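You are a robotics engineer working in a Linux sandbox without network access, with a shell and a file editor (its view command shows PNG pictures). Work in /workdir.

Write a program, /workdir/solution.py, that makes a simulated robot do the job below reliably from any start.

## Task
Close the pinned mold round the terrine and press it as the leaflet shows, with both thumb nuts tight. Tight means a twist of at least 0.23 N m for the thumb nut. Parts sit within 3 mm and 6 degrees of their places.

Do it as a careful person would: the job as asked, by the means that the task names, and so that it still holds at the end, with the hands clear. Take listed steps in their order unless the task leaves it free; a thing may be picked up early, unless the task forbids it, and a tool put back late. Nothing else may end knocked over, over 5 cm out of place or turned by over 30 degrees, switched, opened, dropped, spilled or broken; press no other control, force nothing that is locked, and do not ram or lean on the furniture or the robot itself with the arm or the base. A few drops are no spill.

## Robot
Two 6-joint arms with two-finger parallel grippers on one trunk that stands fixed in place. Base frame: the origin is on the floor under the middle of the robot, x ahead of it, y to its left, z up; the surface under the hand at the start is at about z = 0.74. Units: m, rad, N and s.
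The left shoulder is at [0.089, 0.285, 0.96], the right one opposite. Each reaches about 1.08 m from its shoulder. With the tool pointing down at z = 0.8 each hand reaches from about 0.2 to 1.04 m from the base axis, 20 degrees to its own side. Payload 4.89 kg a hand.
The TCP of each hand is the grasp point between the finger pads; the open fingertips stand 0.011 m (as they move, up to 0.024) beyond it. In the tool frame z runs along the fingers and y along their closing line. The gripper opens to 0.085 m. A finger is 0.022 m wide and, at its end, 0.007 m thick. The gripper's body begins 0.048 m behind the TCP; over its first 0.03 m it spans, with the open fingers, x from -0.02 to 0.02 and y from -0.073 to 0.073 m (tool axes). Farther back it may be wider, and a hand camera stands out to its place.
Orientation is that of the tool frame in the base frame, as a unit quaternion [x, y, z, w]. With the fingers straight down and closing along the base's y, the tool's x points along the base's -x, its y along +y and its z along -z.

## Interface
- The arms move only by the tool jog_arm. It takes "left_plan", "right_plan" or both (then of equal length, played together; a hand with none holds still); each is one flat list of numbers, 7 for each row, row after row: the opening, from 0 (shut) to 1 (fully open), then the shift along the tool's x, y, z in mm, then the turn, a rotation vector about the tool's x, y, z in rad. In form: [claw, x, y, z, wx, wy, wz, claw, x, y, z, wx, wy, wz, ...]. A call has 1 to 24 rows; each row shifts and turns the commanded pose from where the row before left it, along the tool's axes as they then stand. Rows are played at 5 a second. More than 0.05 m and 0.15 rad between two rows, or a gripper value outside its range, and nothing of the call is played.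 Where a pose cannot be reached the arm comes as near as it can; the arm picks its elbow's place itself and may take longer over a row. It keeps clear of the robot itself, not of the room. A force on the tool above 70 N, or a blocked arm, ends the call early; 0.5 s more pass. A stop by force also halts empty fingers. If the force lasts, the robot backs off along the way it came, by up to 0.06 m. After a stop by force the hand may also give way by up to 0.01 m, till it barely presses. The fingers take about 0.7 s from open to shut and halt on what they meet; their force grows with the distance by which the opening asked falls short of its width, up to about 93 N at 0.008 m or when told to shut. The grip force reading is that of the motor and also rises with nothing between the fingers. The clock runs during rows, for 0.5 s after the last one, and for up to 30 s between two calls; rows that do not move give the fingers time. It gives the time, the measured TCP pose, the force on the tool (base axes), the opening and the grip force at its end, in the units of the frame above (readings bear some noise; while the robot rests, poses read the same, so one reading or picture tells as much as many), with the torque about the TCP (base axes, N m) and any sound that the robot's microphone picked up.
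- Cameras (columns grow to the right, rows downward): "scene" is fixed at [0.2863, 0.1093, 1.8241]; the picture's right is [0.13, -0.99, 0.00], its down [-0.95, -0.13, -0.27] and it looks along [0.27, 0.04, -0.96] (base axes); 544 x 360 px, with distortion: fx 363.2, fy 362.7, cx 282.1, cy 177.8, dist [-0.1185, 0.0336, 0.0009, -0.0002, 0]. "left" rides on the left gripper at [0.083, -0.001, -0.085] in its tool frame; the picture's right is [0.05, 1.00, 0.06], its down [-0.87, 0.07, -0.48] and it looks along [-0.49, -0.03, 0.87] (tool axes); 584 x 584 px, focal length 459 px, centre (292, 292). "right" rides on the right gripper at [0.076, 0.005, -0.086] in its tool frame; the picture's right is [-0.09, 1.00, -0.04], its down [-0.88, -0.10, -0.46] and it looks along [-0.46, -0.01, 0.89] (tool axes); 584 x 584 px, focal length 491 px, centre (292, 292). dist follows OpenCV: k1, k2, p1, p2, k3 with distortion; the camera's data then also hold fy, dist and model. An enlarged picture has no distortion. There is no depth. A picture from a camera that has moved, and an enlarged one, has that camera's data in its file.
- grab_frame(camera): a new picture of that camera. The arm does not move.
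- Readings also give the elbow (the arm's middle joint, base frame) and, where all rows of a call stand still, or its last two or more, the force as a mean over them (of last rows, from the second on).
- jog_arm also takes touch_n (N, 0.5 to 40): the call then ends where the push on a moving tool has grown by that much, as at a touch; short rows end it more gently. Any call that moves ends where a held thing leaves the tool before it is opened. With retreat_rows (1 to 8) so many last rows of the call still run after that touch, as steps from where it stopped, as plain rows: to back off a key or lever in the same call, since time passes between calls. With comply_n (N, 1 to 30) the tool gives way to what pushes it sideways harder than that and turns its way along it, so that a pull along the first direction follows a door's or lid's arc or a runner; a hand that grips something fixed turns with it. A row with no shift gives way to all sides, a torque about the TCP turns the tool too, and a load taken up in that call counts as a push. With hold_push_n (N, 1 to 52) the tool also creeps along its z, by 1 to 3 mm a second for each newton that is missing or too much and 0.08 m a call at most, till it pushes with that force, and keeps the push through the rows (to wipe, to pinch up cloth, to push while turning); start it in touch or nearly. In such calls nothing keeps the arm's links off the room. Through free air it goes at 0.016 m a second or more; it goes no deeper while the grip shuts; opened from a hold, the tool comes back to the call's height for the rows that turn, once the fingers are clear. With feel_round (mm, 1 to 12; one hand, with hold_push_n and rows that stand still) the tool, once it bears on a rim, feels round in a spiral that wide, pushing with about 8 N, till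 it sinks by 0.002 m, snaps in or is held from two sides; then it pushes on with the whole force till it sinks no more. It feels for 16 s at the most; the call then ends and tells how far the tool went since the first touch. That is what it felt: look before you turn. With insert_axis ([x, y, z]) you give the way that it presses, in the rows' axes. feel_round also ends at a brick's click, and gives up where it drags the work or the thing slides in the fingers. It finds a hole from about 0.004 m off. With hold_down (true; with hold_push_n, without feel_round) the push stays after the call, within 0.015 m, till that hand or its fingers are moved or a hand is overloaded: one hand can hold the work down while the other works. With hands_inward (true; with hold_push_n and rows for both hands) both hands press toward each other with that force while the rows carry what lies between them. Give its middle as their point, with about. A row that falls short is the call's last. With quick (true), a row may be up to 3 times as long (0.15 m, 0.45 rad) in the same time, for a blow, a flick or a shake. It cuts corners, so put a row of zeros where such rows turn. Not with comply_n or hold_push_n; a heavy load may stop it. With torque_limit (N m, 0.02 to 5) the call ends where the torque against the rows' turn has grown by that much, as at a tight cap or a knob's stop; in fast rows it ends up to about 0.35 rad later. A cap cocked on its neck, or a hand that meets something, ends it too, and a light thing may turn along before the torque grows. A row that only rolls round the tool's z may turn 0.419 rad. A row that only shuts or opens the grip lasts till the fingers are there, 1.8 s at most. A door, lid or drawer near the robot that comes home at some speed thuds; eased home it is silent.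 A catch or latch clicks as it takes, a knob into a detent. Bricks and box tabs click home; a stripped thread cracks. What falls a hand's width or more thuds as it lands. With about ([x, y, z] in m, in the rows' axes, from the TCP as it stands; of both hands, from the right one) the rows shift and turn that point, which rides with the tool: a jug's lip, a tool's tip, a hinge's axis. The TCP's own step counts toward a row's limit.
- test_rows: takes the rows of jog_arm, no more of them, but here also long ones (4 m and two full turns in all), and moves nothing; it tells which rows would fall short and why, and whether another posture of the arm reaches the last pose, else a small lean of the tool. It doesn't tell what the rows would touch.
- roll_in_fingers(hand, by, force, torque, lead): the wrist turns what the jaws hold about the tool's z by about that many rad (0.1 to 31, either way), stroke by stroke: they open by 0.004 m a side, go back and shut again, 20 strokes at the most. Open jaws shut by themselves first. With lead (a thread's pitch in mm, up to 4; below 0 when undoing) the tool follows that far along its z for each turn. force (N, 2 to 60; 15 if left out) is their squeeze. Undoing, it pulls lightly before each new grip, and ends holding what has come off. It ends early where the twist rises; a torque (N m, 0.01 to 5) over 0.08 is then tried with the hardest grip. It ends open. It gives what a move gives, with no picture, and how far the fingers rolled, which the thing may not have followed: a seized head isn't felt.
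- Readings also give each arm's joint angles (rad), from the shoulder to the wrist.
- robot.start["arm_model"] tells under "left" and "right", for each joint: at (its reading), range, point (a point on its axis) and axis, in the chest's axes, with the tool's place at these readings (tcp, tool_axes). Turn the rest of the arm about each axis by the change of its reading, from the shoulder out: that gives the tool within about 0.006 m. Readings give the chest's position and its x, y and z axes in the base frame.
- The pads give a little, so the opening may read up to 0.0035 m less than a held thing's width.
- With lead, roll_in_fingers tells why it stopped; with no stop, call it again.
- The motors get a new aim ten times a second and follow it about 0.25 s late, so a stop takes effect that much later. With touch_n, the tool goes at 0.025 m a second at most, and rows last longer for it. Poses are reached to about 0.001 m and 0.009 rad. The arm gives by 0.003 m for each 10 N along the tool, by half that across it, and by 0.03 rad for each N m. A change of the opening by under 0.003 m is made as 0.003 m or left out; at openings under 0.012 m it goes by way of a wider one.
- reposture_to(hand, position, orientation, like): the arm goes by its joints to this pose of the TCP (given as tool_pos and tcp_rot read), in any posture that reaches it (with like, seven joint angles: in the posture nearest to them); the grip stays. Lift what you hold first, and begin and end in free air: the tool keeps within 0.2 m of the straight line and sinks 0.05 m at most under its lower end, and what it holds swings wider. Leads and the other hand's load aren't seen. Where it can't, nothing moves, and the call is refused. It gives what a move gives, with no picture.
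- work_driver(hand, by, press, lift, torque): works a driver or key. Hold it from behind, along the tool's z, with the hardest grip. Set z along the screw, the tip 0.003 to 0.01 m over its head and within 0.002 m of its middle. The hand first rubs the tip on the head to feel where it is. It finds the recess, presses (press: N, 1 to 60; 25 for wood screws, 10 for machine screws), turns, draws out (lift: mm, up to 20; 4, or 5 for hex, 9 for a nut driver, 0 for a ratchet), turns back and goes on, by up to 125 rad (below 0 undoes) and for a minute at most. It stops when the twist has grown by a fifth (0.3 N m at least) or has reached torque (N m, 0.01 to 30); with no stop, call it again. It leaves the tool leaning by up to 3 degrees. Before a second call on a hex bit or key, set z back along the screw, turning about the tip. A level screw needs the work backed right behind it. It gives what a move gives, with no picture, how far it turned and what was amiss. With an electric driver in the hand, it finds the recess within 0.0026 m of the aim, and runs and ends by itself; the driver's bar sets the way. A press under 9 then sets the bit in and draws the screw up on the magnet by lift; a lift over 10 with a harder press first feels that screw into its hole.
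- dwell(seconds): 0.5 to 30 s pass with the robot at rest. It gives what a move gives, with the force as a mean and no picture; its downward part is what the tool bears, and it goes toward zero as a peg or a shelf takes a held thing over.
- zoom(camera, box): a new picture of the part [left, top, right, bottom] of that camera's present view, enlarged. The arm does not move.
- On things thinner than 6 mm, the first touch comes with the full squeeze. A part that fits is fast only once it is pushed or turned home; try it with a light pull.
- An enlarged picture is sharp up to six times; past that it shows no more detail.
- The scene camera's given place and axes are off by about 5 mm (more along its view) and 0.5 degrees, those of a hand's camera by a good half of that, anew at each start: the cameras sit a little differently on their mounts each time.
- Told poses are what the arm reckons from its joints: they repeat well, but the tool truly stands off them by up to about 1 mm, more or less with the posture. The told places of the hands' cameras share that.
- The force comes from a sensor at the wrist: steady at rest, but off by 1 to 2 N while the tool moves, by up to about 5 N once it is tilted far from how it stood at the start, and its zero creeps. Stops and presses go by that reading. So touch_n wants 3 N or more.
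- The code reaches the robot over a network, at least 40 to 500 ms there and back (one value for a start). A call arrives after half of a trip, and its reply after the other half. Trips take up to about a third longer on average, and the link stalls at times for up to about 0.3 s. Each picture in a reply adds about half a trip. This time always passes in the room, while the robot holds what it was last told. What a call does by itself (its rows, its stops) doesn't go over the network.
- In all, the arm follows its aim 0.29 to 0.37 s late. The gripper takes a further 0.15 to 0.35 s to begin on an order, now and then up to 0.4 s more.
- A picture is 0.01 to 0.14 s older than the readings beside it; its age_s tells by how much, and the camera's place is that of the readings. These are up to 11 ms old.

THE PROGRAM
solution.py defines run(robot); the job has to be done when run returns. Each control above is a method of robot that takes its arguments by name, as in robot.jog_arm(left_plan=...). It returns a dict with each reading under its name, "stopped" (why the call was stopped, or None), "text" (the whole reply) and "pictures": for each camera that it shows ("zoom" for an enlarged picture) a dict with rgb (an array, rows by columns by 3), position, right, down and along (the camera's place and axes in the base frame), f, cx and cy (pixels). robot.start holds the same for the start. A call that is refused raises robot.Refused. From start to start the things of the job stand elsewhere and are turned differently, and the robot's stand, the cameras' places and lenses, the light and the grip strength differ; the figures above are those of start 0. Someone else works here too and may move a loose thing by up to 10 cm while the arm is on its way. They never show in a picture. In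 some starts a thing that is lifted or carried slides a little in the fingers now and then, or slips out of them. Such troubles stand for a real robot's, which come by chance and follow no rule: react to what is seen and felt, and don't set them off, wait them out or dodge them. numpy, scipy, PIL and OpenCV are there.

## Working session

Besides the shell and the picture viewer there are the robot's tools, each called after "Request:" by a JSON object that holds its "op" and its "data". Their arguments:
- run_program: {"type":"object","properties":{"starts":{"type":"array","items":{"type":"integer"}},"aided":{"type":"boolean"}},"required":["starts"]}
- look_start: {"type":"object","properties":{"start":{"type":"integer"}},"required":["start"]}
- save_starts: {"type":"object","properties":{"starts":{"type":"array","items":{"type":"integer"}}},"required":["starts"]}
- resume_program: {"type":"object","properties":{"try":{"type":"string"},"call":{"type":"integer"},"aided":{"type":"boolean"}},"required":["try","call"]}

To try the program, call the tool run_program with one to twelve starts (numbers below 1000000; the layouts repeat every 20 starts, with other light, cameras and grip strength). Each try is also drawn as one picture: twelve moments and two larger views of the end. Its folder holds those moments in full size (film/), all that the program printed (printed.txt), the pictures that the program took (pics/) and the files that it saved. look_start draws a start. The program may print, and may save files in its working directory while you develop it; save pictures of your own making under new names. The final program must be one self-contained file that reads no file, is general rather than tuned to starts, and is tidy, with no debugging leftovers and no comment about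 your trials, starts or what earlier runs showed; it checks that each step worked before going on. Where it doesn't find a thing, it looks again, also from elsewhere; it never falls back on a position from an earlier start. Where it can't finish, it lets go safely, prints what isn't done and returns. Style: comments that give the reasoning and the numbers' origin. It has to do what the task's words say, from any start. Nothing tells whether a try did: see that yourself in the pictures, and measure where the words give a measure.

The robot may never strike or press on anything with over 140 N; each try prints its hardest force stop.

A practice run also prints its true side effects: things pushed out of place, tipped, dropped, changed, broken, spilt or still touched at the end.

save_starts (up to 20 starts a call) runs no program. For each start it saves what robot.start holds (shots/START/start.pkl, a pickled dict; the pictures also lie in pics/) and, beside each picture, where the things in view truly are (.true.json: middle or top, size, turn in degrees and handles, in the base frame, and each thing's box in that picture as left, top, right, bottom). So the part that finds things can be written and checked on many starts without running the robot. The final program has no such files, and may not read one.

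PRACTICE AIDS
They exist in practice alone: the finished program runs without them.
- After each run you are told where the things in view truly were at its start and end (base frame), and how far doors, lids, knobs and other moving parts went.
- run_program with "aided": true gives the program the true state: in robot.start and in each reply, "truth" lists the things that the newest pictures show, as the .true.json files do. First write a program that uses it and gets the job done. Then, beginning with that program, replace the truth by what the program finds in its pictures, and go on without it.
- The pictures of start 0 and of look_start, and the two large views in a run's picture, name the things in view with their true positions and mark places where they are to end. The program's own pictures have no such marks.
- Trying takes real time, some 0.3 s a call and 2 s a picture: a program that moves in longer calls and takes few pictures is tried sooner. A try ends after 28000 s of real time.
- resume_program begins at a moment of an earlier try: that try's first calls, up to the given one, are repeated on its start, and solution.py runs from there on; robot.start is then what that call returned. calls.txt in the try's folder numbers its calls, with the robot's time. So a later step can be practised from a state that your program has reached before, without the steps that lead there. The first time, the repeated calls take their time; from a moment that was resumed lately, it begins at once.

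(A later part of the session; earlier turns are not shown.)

View /workdir/v/a.png

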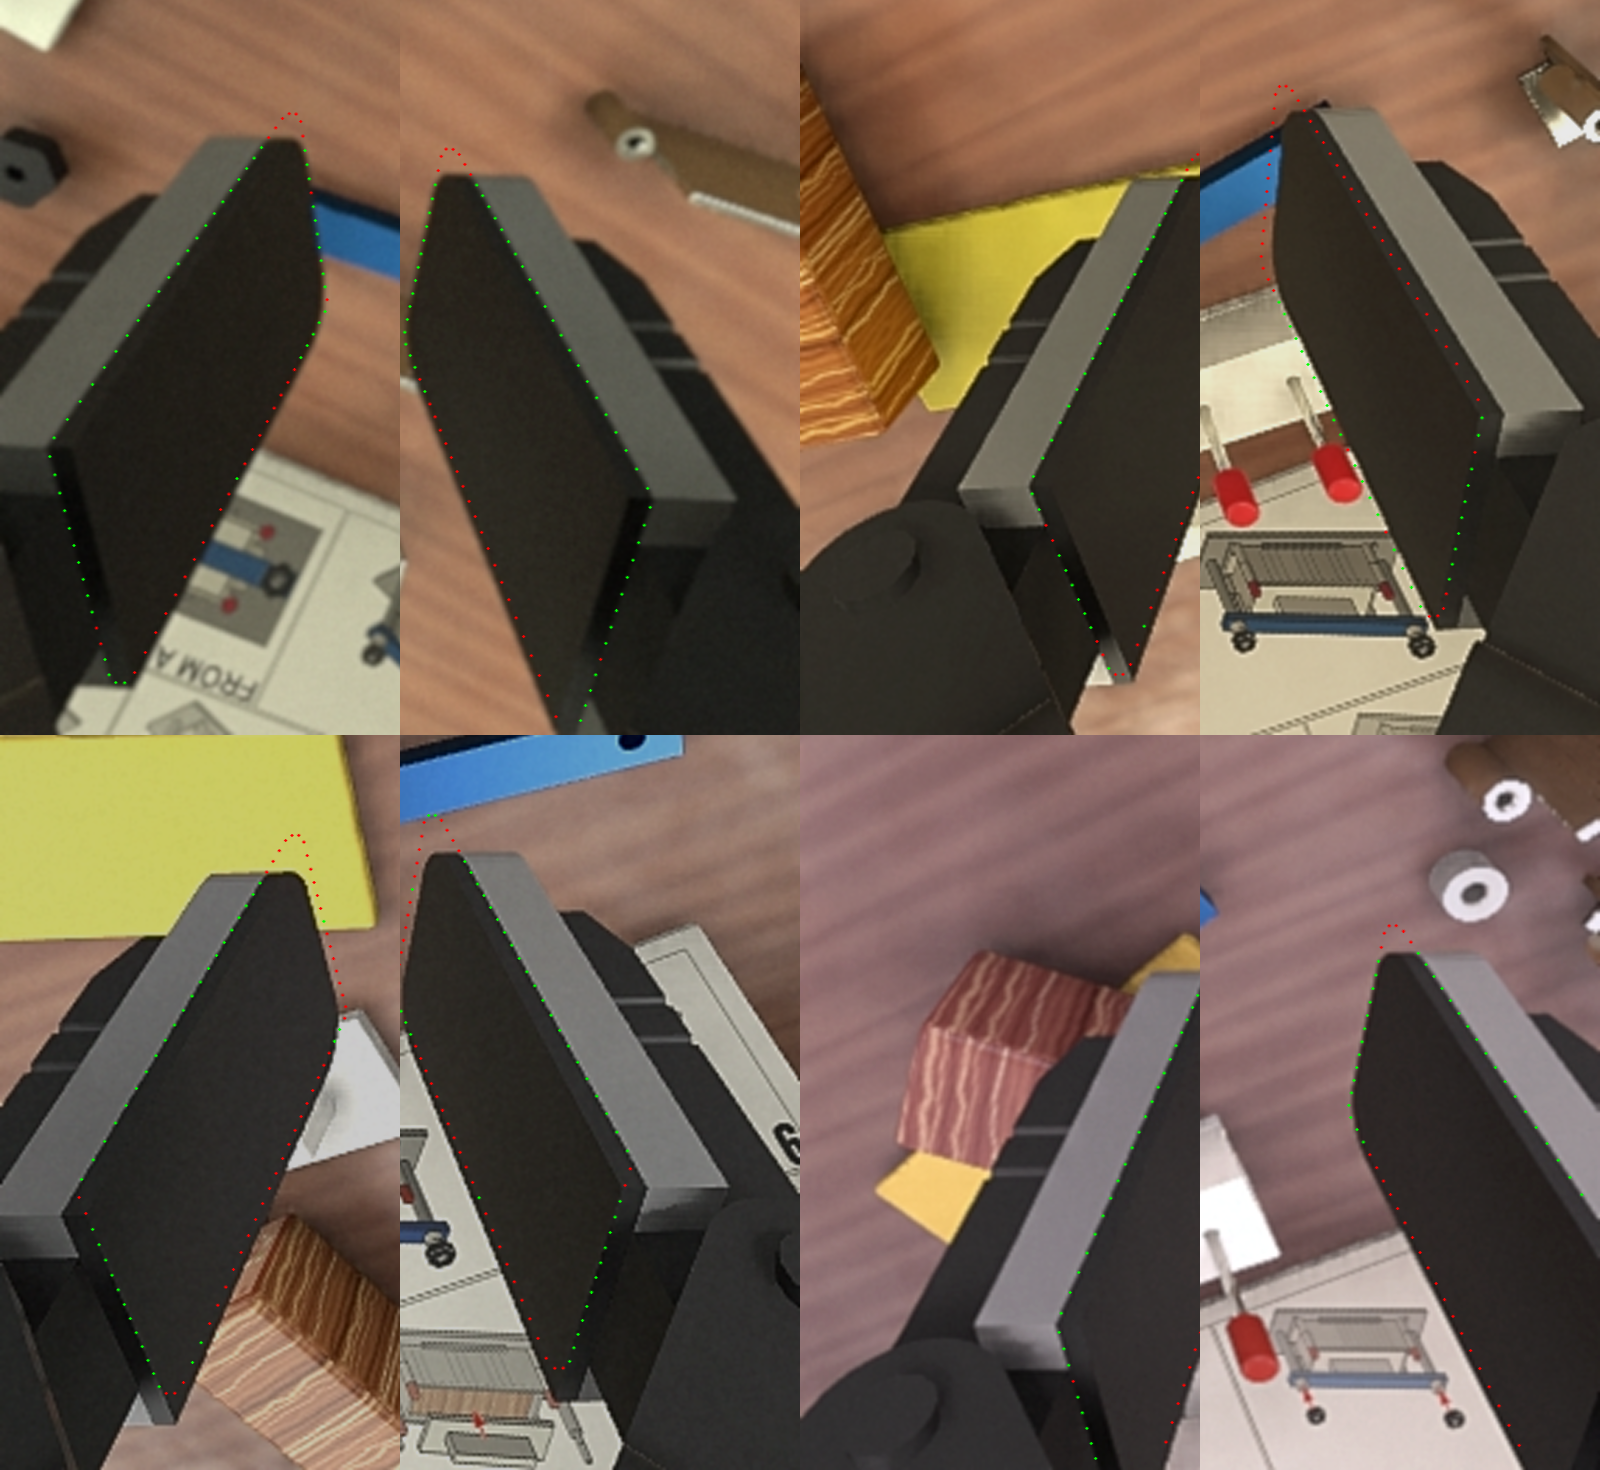

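```bash
cd /workdir && ls && wc -l src/*.py exp/*.py tools/* && cat tools/build.sh
```

```text
__pycache__
data
exp
pics
runs
shots
solution.py
src
start0
tools
v
     9 src/a_head.py
   138 src/b_geom.py
   130 src/c_parts.py
   220 src/d_vision.py
    70 src/e_chart.py
   159 src/f_hand.py
   216 src/g_bench.py
   291 src/h_job.py
   115 exp/dev.py
    21 exp/e1.py
    35 exp/e2.py
    18 exp/e3.py
    35 exp/e4.py
    34 exp/e5.py
    45 exp/lib0.py
    13 exp/nut1.py
    12 exp/sv.py
     3 tools/build.sh
    21 tools/cal1.py
    26 tools/cal2.py
    33 tools/cal3.py
     5 tools/cal4.py
    25 tools/cal5.py
     3 tools/lg.sh
    95 tools/meas.py
    15 tools/meas1.py
    28 tools/meas2.py
    12 tools/mont.py
    49 tools/off.py
    32 tools/s1.py
    26 tools/s2.py
    13 tools/s3.py
    16 tools/s4.py
    10 tools/t1.py
    12 tools/t2.py
    13 tools/t3.py
    15 tools/topview.py
     7 tools/truth.py
    33 tools/tt.py
    53 tools/tune.py
  2106 total
#!/bin/bash
# build.sh [overlay files...]
cd /workdir && cat src/*.py "$@" > solution.py && python3 -m py_compile solution.py && wc -l solution.py
```

```bash
cd /workdir && cat src/a_head.py src/b_geom.py src/c_parts.py
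```

```text
"""Closes the pinned mold round the terrine and presses it, in the leaflet's order."""

import itertools

import cv2
import numpy as np
from scipy.spatial import KDTree
from scipy.spatial.transform import Rotation


# ---------------------------------------------------------------------------
# Poses: 4 x 4 matrices, with all lengths in millimetres
# ---------------------------------------------------------------------------

def shift(x=0.0, y=0.0, z=0.0):
    pose = np.eye(4)
    pose[:3, 3] = x, y, z
    return pose


def turn(x=0.0, y=0.0, z=0.0):
    """The turn by a rotation vector."""
    pose = np.eye(4)
    pose[:3, :3] = cv2.Rodrigues(np.array([x, y, z], float))[0]
    return pose


def inverse(pose):
    return np.linalg.inv(pose)


def apply(pose, points):
    return np.asarray(points, float) @ pose[:3, :3].T + pose[:3, 3]


def rotvec(pose):
    return Rotation.from_matrix(pose[:3, :3]).as_rotvec()


def yaw_of(pose):
    return np.arctan2(pose[1, 0], pose[0, 0])


def tilt_of(pose):
    return np.arccos(np.clip(pose[2, 2], -1, 1))


def wrap(angle, period=2 * np.pi):
    return (angle + period / 2) % period - period / 2


def norm(vectors):
    return np.linalg.norm(vectors, axis=-1)


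def unit(vectors):
    return vectors / np.maximum(norm(vectors), 1e-9)[..., None]


def stroke(start, end, step):
    """Evenly spread points of a straight edge, each with the edge's direction."""
    count = max(2, int(norm(end - start) / step + 0.37))
    points = start + np.outer((np.arange(count) + 0.5) / count, end - start)
    return points, np.tile(unit(end - start), (count, 1))


class Box:
    """A box between two corners, its edges rounded by a radius."""

    def __init__(self, low, high, radius=0.0, creases=True):
        self.low, self.high = np.minimum(low, high).astype(float), np.maximum(low, high).astype(float)
        self.radius, self.creases = radius, creases
        self.slack = 0.15 + 0.35 * radius

    def edges(self, eye, step):
        """The edges that face an eye. A rounded edge shows where the line of sight grazes it."""
        inner = np.array([self.low + self.radius, self.high - self.radius])
        for axis, side_a, side_b in itertools.product(range(3), (0, 1), (0, 1)):
            a, b = (axis + 1) % 3, (axis + 2) % 3
            ends, outward = inner.copy(), np.zeros(3)
            ends[:, a], ends[:, b] = inner[side_a, a], inner[side_b, b]
            outward[[a, b]] = 2 * side_a - 1, 2 * side_b - 1
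            faces_seen = int(np.sum(((eye - ends[0]) * outward)[[a, b]] > self.radius))
            if faces_seen == 1:
                graze = unit(np.cross(eye - ends[0], ends[1] - ends[0]))
                yield stroke(*(ends + self.radius * graze * np.sign(graze @ outward)), step)
            elif faces_seen == 2 and self.creases:
                yield stroke(*(ends + self.radius * unit(outward)), step)

    def hides(self, points, rays, grow):
        """Which rays, each from its point to the eye, pass through the solid."""
        rays = np.where(np.abs(rays) < 1e-9, 1e-9, rays)
        first, second = (self.low - grow - points) / rays, (self.high + grow - points) / rays
        return np.maximum(np.minimum(first, second).max(1), 0) < np.maximum(first, second).min(1)

    def corners(self):
        return np.array(list(itertools.product(*zip(self.low, self.high))))


class Tube:
    """An upright cylinder, with the radii of the bores that show on its ends."""

    def __init__(self, x, y, girth, bottom, top, bores=(), radius=0.0, lobes=0.0):
        self.middle, self.girth, self.bottom, self.top = np.array([x, y], float), girth, bottom, top
        self.bores, self.radius, self.lobes = bores, radius, lobes
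        self.slack = 0.15 + 0.35 * radius + lobes * girth
        self.low, self.high = np.append(self.middle - girth, bottom), np.append(self.middle + girth, top)

    def ring(self, girth, z, step):
        count = max(12, int(2 * np.pi * girth / step * 1.5 + 0.37))
        angle = np.arange(count) * 2 * np.pi / count
        outward = np.stack([np.cos(angle), np.sin(angle), 0 * angle], 1)
        points = np.append(self.middle, z) + outward * (girth * (1 + self.lobes * np.cos(6 * angle)))[:, None]
        return points, unit(np.roll(points, -1, 0) - np.roll(points, 1, 0)), outward

    def edges(self, eye, step):
        for z, up in ((self.top, 1), (self.bottom, -1)):
            end_seen = (eye[2] - z) * up > 0
            points, along, outward = self.ring(self.girth - self.radius, z - up * self.radius, step)
            side_seen = np.sum((eye - points) * outward, 1) > 0
            keep = side_seen != end_seen if self.radius else side_seen | end_seen
            graze = unit(np.cross(eye - points, along))
            graze *= np.sign(np.sum(graze * (outward + [0, 0, up]), 1))[:, None]
            if end_seen or self.top > self.bottom:
                yield (points + self.radius * graze)[keep], along[keep]
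            for bore in self.bores if end_seen else ():
                yield self.ring(bore, z, step)[:2]
        if self.top > self.bottom:
            across = unit(np.cross(eye - np.append(self.middle, 0), [0, 0, 1]))
            rim = self.ring(self.girth, 0, 1.0)[0]
            for foot in rim[[np.argmin(rim @ across), np.argmax(rim @ across)]]:
                yield stroke(foot + [0, 0, self.bottom + self.radius], foot + [0, 0, self.top - self.radius], step)

    def hides(self, points, rays, grow):
        rays = np.where(np.abs(rays) < 1e-9, 1e-9, rays)
        off, flat = points[:, :2] - self.middle, rays[:, :2]
        square = np.sum(flat * flat, 1)
        nearest = -np.sum(off * flat, 1) / square
        chord = nearest ** 2 - (np.sum(off * off, 1) - (self.girth + grow) ** 2) / square
        half = np.sqrt(np.maximum(chord, 0))
        ends = (np.array([[self.bottom - grow], [self.top + grow]]) - points[:, 2]) / rays[:, 2]
        enter = np.maximum(np.maximum(nearest - half, ends.min(0)), 0)
        return (enter < np.minimum(nearest + half, ends.max(0))) & (self.top > self.bottom)

    def corners(self):
        return np.vstack([self.ring(self.girth, z, 8.0)[0] for z in (self.bottom, self.top)])


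# ---------------------------------------------------------------------------
# The parts of the press and the gripper, as boxes and cylinders
# ---------------------------------------------------------------------------

SIDES = (1, -1)
DOWN = turn(y=np.pi)

# The proportions were measured in close-ups, on a base 290 mm long. All parts grow
# and shrink with the base, so its measured length gives every other size.
PLATE_TOP, PAD_TOP, WALL_HEIGHT, TERRINE_HEIGHT = 10.0, 16.0, 62.0, 48.0
HOLE_X, HOLE_Y, POST_X, SHOULDER, STUD_TOP = 96.5, 34.0, 127.0, 102.0, 142.0
PIN_SHAFT, PIN_HEAD, BAR_HEIGHT, SPACER_HEIGHT, NUT_HEIGHT = 68.0, 18.0, 12.0, 12.0, 17.0
RACK_TOP, RACK_FLOOR, RACK_HOLES = 35.0, 6.0, (-60.0, -20.0, 20.0, 60.0)

# How often a part looks the same in one full turn (0: it is round).
SYMMETRY = {"base": 2, "terrine": 2, "long wall": 2, "short wall": 1, "pin": 0, "plate": 2, "bar": 2,
            "spacer": 0, "nut": 6, "rack": 2}


def make_shapes(size):
    """Each part stands on z = 0, its length along x. A short wall has its knuckles on the y axis."""

    def box(x0, x1, y0, y1, z0, z1, radius=0.3, creases=True):
        return Box(size * np.array([x0, y0, z0]), size * np.array([x1, y1, z1]), size * radius, creases)

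    def tube(x, y, girth, z0, z1, bores=(), radius=0.0, lobes=0.0):
        return Tube(*size * np.array([x, y, girth, z0, z1]), size * np.array(bores), size * radius, lobes)

    base = [box(-145, 145, -55, 55, 0, 9.6, 0), box(-84.5, 84.5, -31.5, 31.5, 8, PAD_TOP, 0.6)]
    long_wall = [box(-88.9, 88.9, -1.8, 1.8, 0, WALL_HEIGHT, 0)]
    short_wall = [box(-11.1, -7.5, -31.3, 31.3, 0, WALL_HEIGHT), box(-8.5, 6.3, -20, 20, 0, 3)]
    bar = [box(-145, 145, -12, 12, 0, BAR_HEIGHT, 1.2)]
    for side in SIDES:
        base += [box(-60, 60, 37 * side, 40.4 * side, 8, 13.5, 0),
                 box(104.5 * side, 108.3 * side, -45, 45, 8, 13.5, 0),
                 tube(POST_X * side, 0, 7.9, PLATE_TOP, SHOULDER),
                 tube(POST_X * side, 0, 3.9, SHOULDER - 3, STUD_TOP, radius=1.2)]
        base += [tube(HOLE_X * side, HOLE_Y * other, 3.2, PLATE_TOP, PLATE_TOP) for other in SIDES]
        long_wall += [tube(HOLE_X * side, 0, 7, 0, 30.5, [4.2])]
        short_wall += [tube(0, HOLE_Y * side, 7, 31, WALL_HEIGHT, [4.2]),
                       box(-8.5, 1.7, 25 * side, 28.5 * side, 31, WALL_HEIGHT)]
        bar += [tube(POST_X * side, 0, 4.4, BAR_HEIGHT, BAR_HEIGHT)]
    return {
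        "base": base, "long wall": long_wall, "short wall": short_wall, "bar": bar,
        "terrine": [box(-82.5, 82.5, -29, 29, 0, TERRINE_HEIGHT, 6, False)],
        "plate": [box(-84, 84, -31, 31, 0, 8, 0.8), box(-55, 55, -8, 8, 6, 38, 1.5)],
        "pin": [tube(0, 0, 2.5, 0, PIN_SHAFT + 2, radius=0.8),
                tube(0, 0, 6.9, PIN_SHAFT - 0.5, PIN_SHAFT + PIN_HEAD, radius=1.6)],
        "spacer": [tube(0, 0, 11, 0, SPACER_HEIGHT, [4.6])],
        "nut": [tube(0, 0, 16, 6, NUT_HEIGHT, [4.5], lobes=0.055), tube(0, 0, 8.5, 0, 8)],
        "rack": [box(-80, 80, -22, 22, 0, RACK_TOP)],
    }


def fingertip(opening):
    """How far the fingertips stand beyond the TCP: they swing on 57.5 mm links, from 11 to 24 mm."""
    return np.sqrt(57.5 ** 2 - (opening / 2 - 5.7) ** 2) - 33.1


def pad_shapes(opening):
    tip = fingertip(opening)
    return [Box((-11, side * opening / 2, tip - 37.5), (11, side * (opening / 2 + 7), tip)) for side in SIDES]


def hand_shapes(opening, camera):
    """The gripper in its tool frame, from the pads up to the wrist, as its side views show it."""
    tip, half = fingertip(opening), opening / 2
    shapes = pad_shapes(opening)
    for side in SIDES:
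        shapes += [Box((-8, side * (half + 2), tip - 45), (8, side * (half + 14), tip - 6)),
                   Box((-19.5, side * max(half - 12, 0), -70), (19.5, side * (half + 14), tip - 38))]
        for share in np.linspace(0, 1, 5):
            out = (1 - share) * (half + 33) + share * (63 + opening / 8.5)
            low = (1 - share) * (tip - 42) - share * 60
            shapes.append(Box((-13.5, side * half, -100), (13.5, side * out, low)))
    return shapes + [Box((-20, -43, -105), (20, 43, -48)), Box((-56, -18, -122), (-30, 18, -79)),
                     Tube(0, 0, 40, -200, -100), Tube(0, 0, 60, -300, -190),
                     Box(camera + [-18, -16, -32], camera + [24, 16, 5])]


class Body:
    """A thing in the room. Its pose may be a function, to follow what a fit is still working out."""

    def __init__(self, kind, shapes, pose):
        self.kind, self.shapes, self.pose = kind, shapes, pose

    def now(self):
        return self.pose() if callable(self.pose) else self.pose

    def at(self, pose):
        return Body(self.kind, self.shapes, pose)

    def corners(self):
        return np.vstack([shape.corners() for shape in self.shapes])

    def edges(self, eye, step):
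        """The edge points in sight from an eye, in the body's frame, and the edges' directions there."""
        eye = apply(inverse(self.now()), eye)
        pieces = [piece for shape in self.shapes for piece in shape.edges(eye, step)]
        points, along = (np.vstack(column) for column in zip(*pieces))
        hidden = np.zeros(len(points), bool)
        for shape in self.shapes:
            hidden |= shape.hides(points, eye - points, -shape.slack)
        return points[~hidden], along[~hidden]

    def rims(self, step):
        """The edges of the body's upper faces, which show from anywhere above."""
        upright, eye = self.at(np.eye(4)), np.array([0, 0, 1e5])
        points, along = upright.edges(eye, step)
        keep = ~upright.hides(points + [0, 0, 4.5], eye, 0.3) & (np.abs(along[:, 2]) < 0.5)
        points, along = points[keep], along[keep]
        if self.kind == "terrine":
            # Its rounded rims are faint, but the streaks of the rashers across its top are not.
            streaks = np.vstack([points * [0.95, share, 1] for share in (0.3, 0.8)])
            points, along = np.vstack([points, streaks]), np.vstack([along, 0 * streaks + [0, 1, 0]])
        return points, along

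    def hides(self, points, eye, grow):
        back = inverse(self.now())
        points, eye = apply(back, points), apply(back, eye)
        hidden = np.zeros(len(points), bool)
        for shape in self.shapes:
            hidden |= shape.hides(points, eye - points, grow)
        return hidden


    def lands_on(self, points, gap):
        """Which points the body passes within a gap of, if it comes straight down to its pose."""
        return self.hides(points - [0, 0, 0.9 * gap], points - [0, 0, 1000], gap)
```

```bash
cd /workdir && cat src/d_vision.py
```

```text
# ---------------------------------------------------------------------------
# Seeing: the parts' edges are laid over the pictures and moved until they match
# ---------------------------------------------------------------------------

# A change of log colour per pixel that counts as half an edge; wood grain stays well below it.
EDGE = 0.045
MEAT = np.array([[1.2, -0.6, -0.6]])


def camera_pose(picture):
    pose = shift(*1000 * np.asarray(picture["position"]))
    axes = np.array([picture["right"], picture["down"], picture["along"]]).T
    pose[:3, :3] = Rotation.from_matrix(axes).as_matrix()
    return pose


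def pick_pixels(image, pixels, way=cv2.INTER_LINEAR):
    return cv2.remap(image, pixels.astype(np.float32), None, way)


def slopes_of(tone):
    return [cv2.Sobel(tone, -1, *order, scale=1 / 8) for order in ((1, 0), (0, 1))]


def edges_of(slopes):
    """Edges in two channels: their strength (0 to 1) times the cosine and the sine of twice their normal's angle."""
    sideways, downward = slopes
    cosine, sine = (cv2.transform(part, np.ones((1, 3))) for part in (sideways ** 2 - downward ** 2, 2 * sideways * downward))
    return cv2.merge([cosine, sine]) / (cv2.magnitude(cosine, sine) + EDGE ** 2)[..., None]


class View:
    """A hand camera's picture, with the pose and the opening that the hand had."""

    def __init__(self, picture, hand):
        self.hand, self.opening = hand, hand.opening
        self.tool = camera_pose(picture) @ inverse(hand.told_mount)
        rgb = np.ascontiguousarray(picture["rgb"], np.float32)
        self.size = np.array(rgb.shape[1::-1])
        # The told centre counts from the picture's corner, OpenCV from the first pixel's middle.
        self.focal, self.centre = picture["f"], np.array([picture["cx"], picture["cy"]]) - 0.5
        # The logarithm makes edges independent of the exposure; the offset tames the grain in the dark.
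        self.tone = cv2.GaussianBlur(np.log(rgb + np.float32(0.2 * np.median(rgb) + 8)), (0, 0), 0.8)
        self.slopes = slopes_of(self.tone)
        self.error = Unknown(np.eye(4), 0)

    def now(self):
        return self.tool @ self.hand.mount() @ self.error()

    def project(self, points):
        seen = apply(inverse(self.now()), points)
        return seen[..., :2] / np.maximum(seen[..., 2:], 1) * self.focal + self.centre

    def inside(self, pixels, border=3):
        return np.all((pixels > border) & (pixels < self.size - 1 - border), -1)

    def fingers(self):
        """What of its own hand can get in the camera's way."""
        return Body("hand", hand_shapes(self.opening, np.zeros(3))[:-3], self.tool)

    def pads(self):
        """The fingers' dark rubber faces: known things close to the lens, which fix the camera's place."""
        half, tip = self.opening / 2, fingertip(self.opening)
        faces = [Box((-10.5, side * half, tip - 37.5), (10.5, side * (half + 1.2), tip), creases=False) for side in SIDES]
        return Body("pads", faces, lambda: self.now() @ inverse(self.hand.mount()))

    def meat_slopes(self, middle):
        """Slopes that show only where the colour of meat ends, going outward from a point. Streaks of fat are closed over."""
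        streak = int(5 * self.focal / norm(middle - self.now()[:3, 3])) | 1
        redness = cv2.GaussianBlur(cv2.transform(self.tone, MEAT), (0, 0), 1)
        redness = cv2.morphologyEx(redness, cv2.MORPH_CLOSE, cv2.getStructuringElement(cv2.MORPH_ELLIPSE, (streak, streak)))
        sideways, downward = slopes_of(redness)
        column, row = self.project(middle)
        fades = sideways * (np.arange(self.size[0]) - column) + downward * (np.arange(self.size[1]) - row)[:, None] < 0
        return [cv2.merge([slope * fades] * 3) for slope in (sideways, downward)]

    def flattened(self, plane, cell, size):
        """The picture laid onto a plane's grid, and a mask of the cells that it truly shows."""
        corners = np.float32([[0, 0], [1, 0], [1, 1], [0, 1]]) * self.size
        eye = inverse(plane) @ self.now()
        rays = np.column_stack([(corners - self.centre) / self.focal, np.ones(4)]) @ eye[:3, :3].T
        cells = (eye[:2, 3] - rays[:, :2] / rays[:, 2:] * eye[2, 3]) / cell
        warp = cv2.getPerspectiveTransform(np.float32(corners), np.float32(cells))
        clear = np.ones(self.size[::-1], np.uint8)
        for shape in self.fingers().shapes:
            points = apply(self.tool, shape.corners())
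            cv2.fillConvexPoly(clear, cv2.convexHull(np.int32(self.project(points))), 0)
        clear = cv2.erode(clear, np.ones((13, 13)), borderValue=0)
        tone = cv2.GaussianBlur(self.tone, (0, 0), 0.4 * cell * self.focal / abs(eye[2, 3]))
        return (cv2.warpPerspective(tone, warp, size, borderMode=cv2.BORDER_REPLICATE),
                cv2.warpPerspective(clear, warp, size, flags=cv2.INTER_NEAREST))


class Unknown:
    """A pose known to within a spread: three shifts, three turns and a growth, about a pivot frame."""

    def __init__(self, pose, spread, pivot=None):
        pivot = np.eye(4) if pivot is None else pivot
        self.before, self.after = pose @ pivot, inverse(pivot)
        self.spread, self.offset = np.zeros(7), np.zeros(7)
        self.spread[:np.size(spread)] = spread

    def __call__(self):
        change = shift(*self.offset[:3]) @ turn(*self.offset[3:6])
        change[:3, :3] *= 1 + self.offset[6]
        return self.before @ change @ self.after


class Outline:
    """The edge points of one body that one view should show."""

    def __init__(self, view, body, others):
        self.view, self.body = view, body
        eye, pose = view.now()[:3, 3], body.now()
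        # A point about every sixth pixel: closer ones would share their noise.
        points, along = body.edges(eye, np.clip(6 * norm(eye - pose[:3, 3]) / view.focal, 1.5, 4))
        world = apply(pose, points)
        keep = view.inside(view.project(world))
        others = [other for other in others if other is not body and other.pose is not view.tool]
        for other in others + ([] if body.kind == "pads" else [view.fingers()]):
            if keep.any():
                keep[keep] = ~other.hides(world[keep], eye, 1.5 if other.kind == "hand" else -0.2)
        self.points, self.along = points[keep], along[keep]
        self.slopes = view.slopes
        if body.kind == "terrine" and keep.any():
            self.slopes = view.meat_slopes(apply(pose, body.corners().mean(0)))

    def pixels(self):
        return self.view.project(apply(self.body.now(), self.points))

    def normals(self):
        along = unit(self.view.project(apply(self.body.now(), self.points + 0.1 * self.along)) - self.pixels())
        return along[:, ::-1] * [-1, 1]

    def motion(self, unknown, index):
        """How the points move in the picture with one of an unknown's seven numbers."""
        before = self.pixels()
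        unknown.offset[index] += 1e-5
        after = self.pixels()
        unknown.offset[index] -= 1e-5
        return (after - before) / 1e-5

    def nearest_edges(self, reach):
        """For each point, the way along its normal to the likeliest edge, and that edge's strength."""
        normals = self.normals()
        ways = np.linspace(-1, 1, 41) * (2 * reach + 1)
        line = self.pixels()[:, None] + normals[:, None] * ways[:, None]
        sideways, downward = (pick_pixels(slope, line, cv2.INTER_CUBIC) for slope in self.slopes)
        across = norm(sideways * normals[:, None, :1] + downward * normals[:, None, 1:]) ** 2
        along = norm(sideways * normals[:, None, 1:] - downward * normals[:, None, :1]) ** 2
        strength = np.zeros_like(across)
        peaks = (across[:, 1:-1] >= across[:, 2:]) & (across[:, 1:-1] > across[:, :-2])
        strength[:, 1:-1] = peaks * (across / (across + 2 * along + EDGE ** 2))[:, 1:-1]
        best = np.argmax(strength * np.exp(-0.5 * (ways / reach) ** 2), 1)
        return ways[best], strength[np.arange(len(best)), best]

    def support(self):
        ways, strength = self.nearest_edges(1.0)
        return strength * np.exp(-0.5 * (ways / 1.2) ** 2)


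def outlines(views, bodies, others=()):
    found = [Outline(view, body, [*bodies, *others]) for view in views for body in bodies]
    return [line for line in found if len(line.points) >= 8]


def match(lines):
    """The share of the outlines that lies on edges of the pictures.

    A long part that is off along its length still lies on its long edges, so the others count as much as they do.
    """
    if not lines:
        return 0.0
    support = np.concatenate([line.support() for line in lines])
    lengthwise = np.concatenate([np.abs(line.along[:, 0]) > 0.999 for line in lines])
    shares = [(support[group].sum() + 5 * support.mean()) / (group.sum() + 5) for group in (lengthwise, ~lengthwise)]
    return float(np.sqrt(np.prod(shares)))


def scan(lines, unknown, ranges):
    """Tries a grid of offsets and keeps the best, so that a fit does not settle on a neighbouring edge."""
    motions = [np.stack([line.motion(unknown, index) for index in ranges], -1) for line in lines]
    moved = [(line, motion) for line, motion in zip(lines, motions) if np.abs(motion).max() > 1e-3]
    if not moved:
        return
    speed = np.percentile(np.vstack([np.linalg.norm(motion, axis=1) for _, motion in moved]), 80, axis=0)
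    most = {1: 60, 2: 40, 3: 11}[len(ranges)]
    axes = [np.linspace(-far, far, 2 * int(np.clip(far * fast / 1.5, 1, most)) + 1)
            for far, fast in zip(ranges.values(), speed)]
    grid = np.stack(np.meshgrid(*axes), -1).reshape(-1, len(ranges)).astype(np.float32)
    total = np.zeros(len(grid))
    thin = max(1, sum(len(line.points) for line, _ in moved) // 300)
    for line, motion in moved:
        pixels = line.pixels()[::thin].astype(np.float32) + np.tensordot(grid, motion[::thin].astype(np.float32), (1, 2))
        edges = pick_pixels(edges_of(line.slopes), pixels)
        wanted = (line.normals()[::thin] @ [1, 1j]) ** 2
        total += np.maximum(edges[..., 0] * wanted.real + edges[..., 1] * wanted.imag, 0).sum(1)
    # Of two equally good offsets the smaller one wins.
    total *= 1 - 0.03 * np.mean((grid / list(ranges.values())) ** 2, 1)
    unknown.offset[list(ranges)] += grid[np.argmax(total)]


def fit(lines, unknowns, reaches=(3, 2, 1.5, 1, 1, 0.8)):
    """Robust least squares on the edges' distances, each unknown held to its spread."""
    free = [(unknown, index) for unknown in unknowns for index in np.flatnonzero(unknown.spread)]
    stiffness = np.array([unknown.spread[index] ** -2.0 for unknown, index in free])
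    moves = [np.stack([np.sum(line.motion(*number) * line.normals(), 1) for number in free], 1) for line in lines]
    for reach in reaches:
        system = np.diag(stiffness)
        pull = -stiffness * [unknown.offset[index] for unknown, index in free]
        for line, move in zip(lines, moves):
            ways, strength = line.nearest_edges(reach)
            # Points of one edge share their errors, hence less than a full weight each.
            weights = 0.5 * strength / (1 + (ways / reach) ** 2) ** 2
            system += move.T @ (move * weights[:, None])
            pull += move.T @ (weights * ways)
        for (unknown, index), change in zip(free, np.linalg.solve(system, pull)):
            unknown.offset[index] += change
```

```bash
cd /workdir && cat src/e_chart.py src/f_hand.py
```

```text
# ---------------------------------------------------------------------------
# Searching the table
# ---------------------------------------------------------------------------

class Chart:
    """Pictures laid onto level planes. The edges that lie in a plane fall together from all views."""

    WAYS = 12

    def __init__(self, views, middle, half, cell):
        self.views, self.low, self.cell = views, np.subtract(middle, half), cell
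        self.size = tuple(int(2 * side / cell) for side in np.broadcast_to(half, 2))
        self.layers = {}

    def layer(self, z):
        """For each direction, how strong an edge lies within a cell of each place, at every second cell."""
        if z not in self.layers:
            total, count = np.zeros((*self.size[::-1], 2), np.float32), np.float32(0.1)
            for view in self.views:
                tone, seen = view.flattened(shift(*self.low, z), self.cell, self.size)
                cv2.accumulate(edges_of(slopes_of(tone)), total, seen)
                count = count + seen
            angles = 2 * np.pi * np.arange(self.WAYS) / self.WAYS
            along = [-cv2.transform(total, np.array([[np.cos(angle), np.sin(angle)]])) / count for angle in angles]
            self.layers[z] = [cv2.dilate(np.maximum(edges, 0), None)[::2, ::2].copy() for edges in along]
        return self.layers[z]

    def candidates(self, body, table, count):
        """The poses, best first, in which most of an upright body's rims lie on edges."""
        radius = norm(body.rims(10)[0][:, :2]).max()
        points, along = body.rims(max(radius / 12, 3))
        pad = int(radius / self.cell / 2) + 2
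        heights = 4 * np.round((table + points[:, 2]) / 4)
        layers = {z: [np.pad(edges, pad) for edges in self.layer(z)] for z in set(heights)}
        rows, columns = self.layer(heights[0])[0].shape
        best, yaws = np.zeros((2, rows, columns), np.float32)
        for yaw in np.arange(0, 2 * np.pi / (SYMMETRY[body.kind] or 100), 2 * self.cell / radius):
            cells = pad + np.round(apply(turn(z=yaw), points)[:, :2] / self.cell / 2).astype(int)
            ways = np.round((np.arctan2(along[:, 1], along[:, 0]) + yaw) / np.pi * self.WAYS).astype(int)
            votes = np.zeros_like(best)
            for (column, row), z, way in zip(cells, heights, ways % self.WAYS):
                votes += layers[z][way][row:row + rows, column:column + columns]
            yaws[votes > best] = yaw
            best = np.maximum(best, votes)
        found = []
        for _ in range(count):
            _, votes, _, cell = cv2.minMaxLoc(best)
            pose = shift(*(self.low + 2 * self.cell * np.array(cell)), table) @ turn(z=yaws[cell[::-1]])
            found.append((votes / len(points), pose))
            cv2.circle(best, cell, int(6 / self.cell), 0, -1)
        return found


def relief(first, second, table):
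    """Points on whatever stands on the table, from two pictures taken side by side at one height."""
    eyes = first.now()[:3, 3], second.now()[:3, 3]
    apart, height = eyes[1] - eyes[0], eyes[0][2] - table
    plane = shift(*eyes[0][:2], table) @ turn(z=np.arctan2(apart[1], apart[0])) @ shift(-500, -420)
    (left, seen), (right, also_seen) = (view.flattened(plane, 1.0, (940, 840)) for view in (first, second))
    # On the table's plane a point shifts by more the higher it is; the floor shifts the other way.
    matcher = cv2.StereoSGBM_create(-40, 144, 5, 200, 1600, 1, 0, 15, 150, 1)
    images = [np.uint8(np.clip(128 + 90 * (tone - tone[seen & also_seen > 0].mean(0)), 0, 255)) for tone in (left, right)]
    parallax = matcher.compute(*images) / 16
    rows, columns = np.nonzero((parallax > 2) & (seen > 0) & (norm(slopes_of(left)[0]) > EDGE / 2))
    keep = also_seen[rows, columns - np.int32(parallax[rows, columns])] > 0
    rows, columns = rows[keep], columns[keep]
    share = (parallax / (parallax + norm(apart) + 1e-9))[rows, columns, None]
    return (1 - share) * apply(plane, np.stack([columns, rows, 0 * rows], 1)) + share * eyes[0]


# ---------------------------------------------------------------------------
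# Moving
# ---------------------------------------------------------------------------

FULL_OPENING = 85.0
BLOCKED = 100.0


class Setback(Exception):
    """Something did not go as planned; the step may be tried again."""


class Hand:
    """One arm with its gripper and its camera."""

    def __init__(self, robot, name):
        self.robot, self.name, self.side = robot, name, 1 if name == "left" else -1
        start = robot.start
        self.shoulder = 1000 * (np.array(start["chest position"]) + start["arm_model"][name]["point"][0])
        # The load is what the fingers hold, with its pose in the tool frame.
        self.asked, self.load = FULL_OPENING, None
        self.read(start)
        self.told_mount = inverse(self.pose) @ camera_pose(start["pictures"][name])
        # The task gives a hand camera's error as about 3 mm, more along its view, and 0.3 degrees.
        self.mount = Unknown(self.told_mount, [3, 3, 7, 0.006, 0.006, 0.006])

    def read(self, reply):
        self.pose = shift(*1000 * np.array(reply[f"{self.name}_tool_pos"]))
        self.pose[:3, :3] = Rotation.from_quat(reply[f"{self.name}_tcp_rot"]).as_matrix()
        self.opening = 1000 * reply[f"{self.name}_opening"]
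        self.stopped = reply["stopped"] or ""
        if "left the tool" in self.stopped and self.load:
            lost, self.load = self.load, None
            raise Setback(f"the {lost.kind} slipped out of the fingers")
        return reply

    def body(self, pose=None, opening=None):
        shapes = hand_shapes(self.opening if opening is None else opening, self.told_mount[:3, 3])
        return Body("hand", shapes, self.pose if pose is None else pose)

    # The lengths in the next two methods are those of robot.start["arm_model"]: the wrist lies
    # 242 mm behind the TCP, 134 mm beside the arm's plane and 100 mm beyond the forearm's end.
    def azimuth(self, pose):
        wrist = apply(pose, [0, 0, -242]) - self.shoulder
        return np.arctan2(wrist[1], wrist[0]) + self.side * np.arcsin(min(134 / norm(wrist[:2]), 1))

    def wrist_joints(self, pose):
        azimuth, last = self.azimuth(pose), apply(pose, [0, 0, -242])
        across = np.array([-np.sin(azimuth), np.cos(azimuth), 0])
        middle = last - 100 * unit(np.cross(pose[:3, 2], across))
        return np.array([middle + 134 * self.side * across, middle, last])

    def reaches(self, pose):
        """A quick check that keeps a little short of the stretched arm (817 mm) and the wrist's stop (3.05 rad)."""
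        forearm_end = apply(turn(z=-self.azimuth(pose)), self.wrist_joints(pose)[0] - self.shoulder)
        return forearm_end[0] > 150 and norm(forearm_end) < 803 and abs(self.winding(pose)) < 2.9

    def winding(self, pose):
        """The tool's turn about the vertical, counted from the arm's plane."""
        upright = pose @ DOWN
        return wrap(np.arctan2(upright[1, 0] - upright[0, 1], upright[0, 0] + upright[1, 1]) - self.azimuth(pose))

    def way(self, start, goal, step, swing):
        """Poses on the straight line, at most step mm and swing rad apart, that never turn through the wrist's stop."""

        def numbers(pose):
            heading = self.azimuth(pose) + self.winding(pose)
            return np.array([*pose[:3, 3], *rotvec(pose @ DOWN @ turn(z=-heading))[:2], heading])

        first, last = numbers(start), numbers(goal)
        for count in itertools.count(int(max(norm(last[:3] - first[:3]) / step, norm(last[3:] - first[3:]) / swing)) + 2):
            poses = [shift(*at[:3]) @ turn(*at[3:5]) @ turn(z=at[5]) @ DOWN for at in np.linspace(first, last, count)]
            if all(norm(rotvec(inverse(before) @ after)) <= swing for before, after in zip(poses, poses[1:])):
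                return poses[1:]

    def rows(self, goals, step, swing, pause=0):
        rows, last = [], self.pose
        for goal in goals:
            for pose in self.way(last, goal, step, swing):
                move, last = inverse(last) @ pose, pose
                rows.append([self.asked / FULL_OPENING, *move[:3, 3], *rotvec(move)])
            rows += self.rest(pause)
        return rows

    def rest(self, count):
        return [[self.asked / FULL_OPENING, 0, 0, 0, 0, 0, 0]] * count

    def plan(self, rows):
        return {f"{self.name}_plan": [float(number) for row in rows for number in row]}

    def play(self, rows, **options):
        """Plays the rows, 24 to a call, and tells whether they all ran."""
        for first in range(0, len(rows), 24):
            if self.read(self.robot.jog_arm(**self.plan(rows[first:first + 24]), **options))["stopped"]:
                return False
        return True

    def can_go(self, *poses):
        try:
            return "every row is in reach" in self.robot.test_rows(**self.plan(self.rows(poses, 600, 1.2)))["text"]
        except self.robot.Refused:
            return False

    def go(self, *poses, step=48.0):
        """Moves through free air. The arm lags by two rows, so it pauses that long at each pose, not to cut the corner."""
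        for goals in (poses, poses[-1:]):
            if not self.play(self.rows(goals, step, 0.148, 2)[:-1]):
                raise Setback(f"the {self.name} hand was stopped: {self.stopped}")
            if norm(self.pose[:3, 3] - poses[-1][:3, 3]) < 5:
                return
        raise Setback(f"the {self.name} arm fell short")

    def feel(self, *poses, step, force):
        """Moves until the push has grown by a force, and tells whether it did."""
        return not self.play(self.rows(poses, step, 0.04), touch_n=force)

    def approach(self, *poses):
        """Moves near things, where nothing should be in the way but a touch must do no harm."""
        if self.feel(*poses, step=5, force=6):
            raise Setback(f"the {self.name} hand met something on its way")

    def open_to(self, opening):
        self.asked = float(np.clip(opening, 0, FULL_OPENING))
        self.play(self.rest(2))

    def look(self, point=None, radius=None):
        """A picture without distortion: all that the camera sees, or what lies within a radius of a point."""
        picture = self.robot.start["pictures"][self.name]
        size = np.array(np.shape(picture["rgb"])[1::-1])
        box = [0, 0, *size]
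        if point is not None:
            seen = apply(inverse(self.pose @ self.mount()), point)
            half = min(radius * picture["f"] / seen[2], size.min() / 2)
            middle = np.clip(seen[:2] / seen[2] * picture["f"] + size / 2, half, size - half)
            box = [*(middle - half), *(middle + half)]
        return View(self.robot.zoom(camera=self.name, box=[int(side) for side in box])["pictures"]["zoom"], self)

    def aimed(self, point, heading, slant, distance):
        """The pose whose camera looks at a point from the side that heading names, slant rad off the vertical."""
        mount = self.mount()
        turned = turn(z=heading + np.pi) @ DOWN @ turn(y=-np.arcsin(mount[0, 2]) - slant)
        return shift(*(point - apply(turned @ mount, [0, 0, distance]))) @ turned

    def crowding(self, pose, opening, points):
        """A cost that grows as the hand, coming straight down, passes closer to any of the points."""
        # The wrist's joints are about 65 mm in radius; only a leaning hand brings them low.
        for joint in self.wrist_joints(pose):
            if np.any(norm(points[points[:, 2] > joint[2] - 75, :2] - joint[:2]) < 75):
                return BLOCKED
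        body, cost = self.body(pose, opening), 0
        points = points[(norm(points[:, :2] - pose[:2, 3]) < 250) & (points[:, 2] > pose[2, 3] - 80)]
        for gap, price in ((10, 0.3), (5, 0.7), (2.5, 2), (1, 6), (0, BLOCKED)):
            points = points[body.lands_on(points, gap)]
            if not len(points):
                break
            cost = price
        return cost
```

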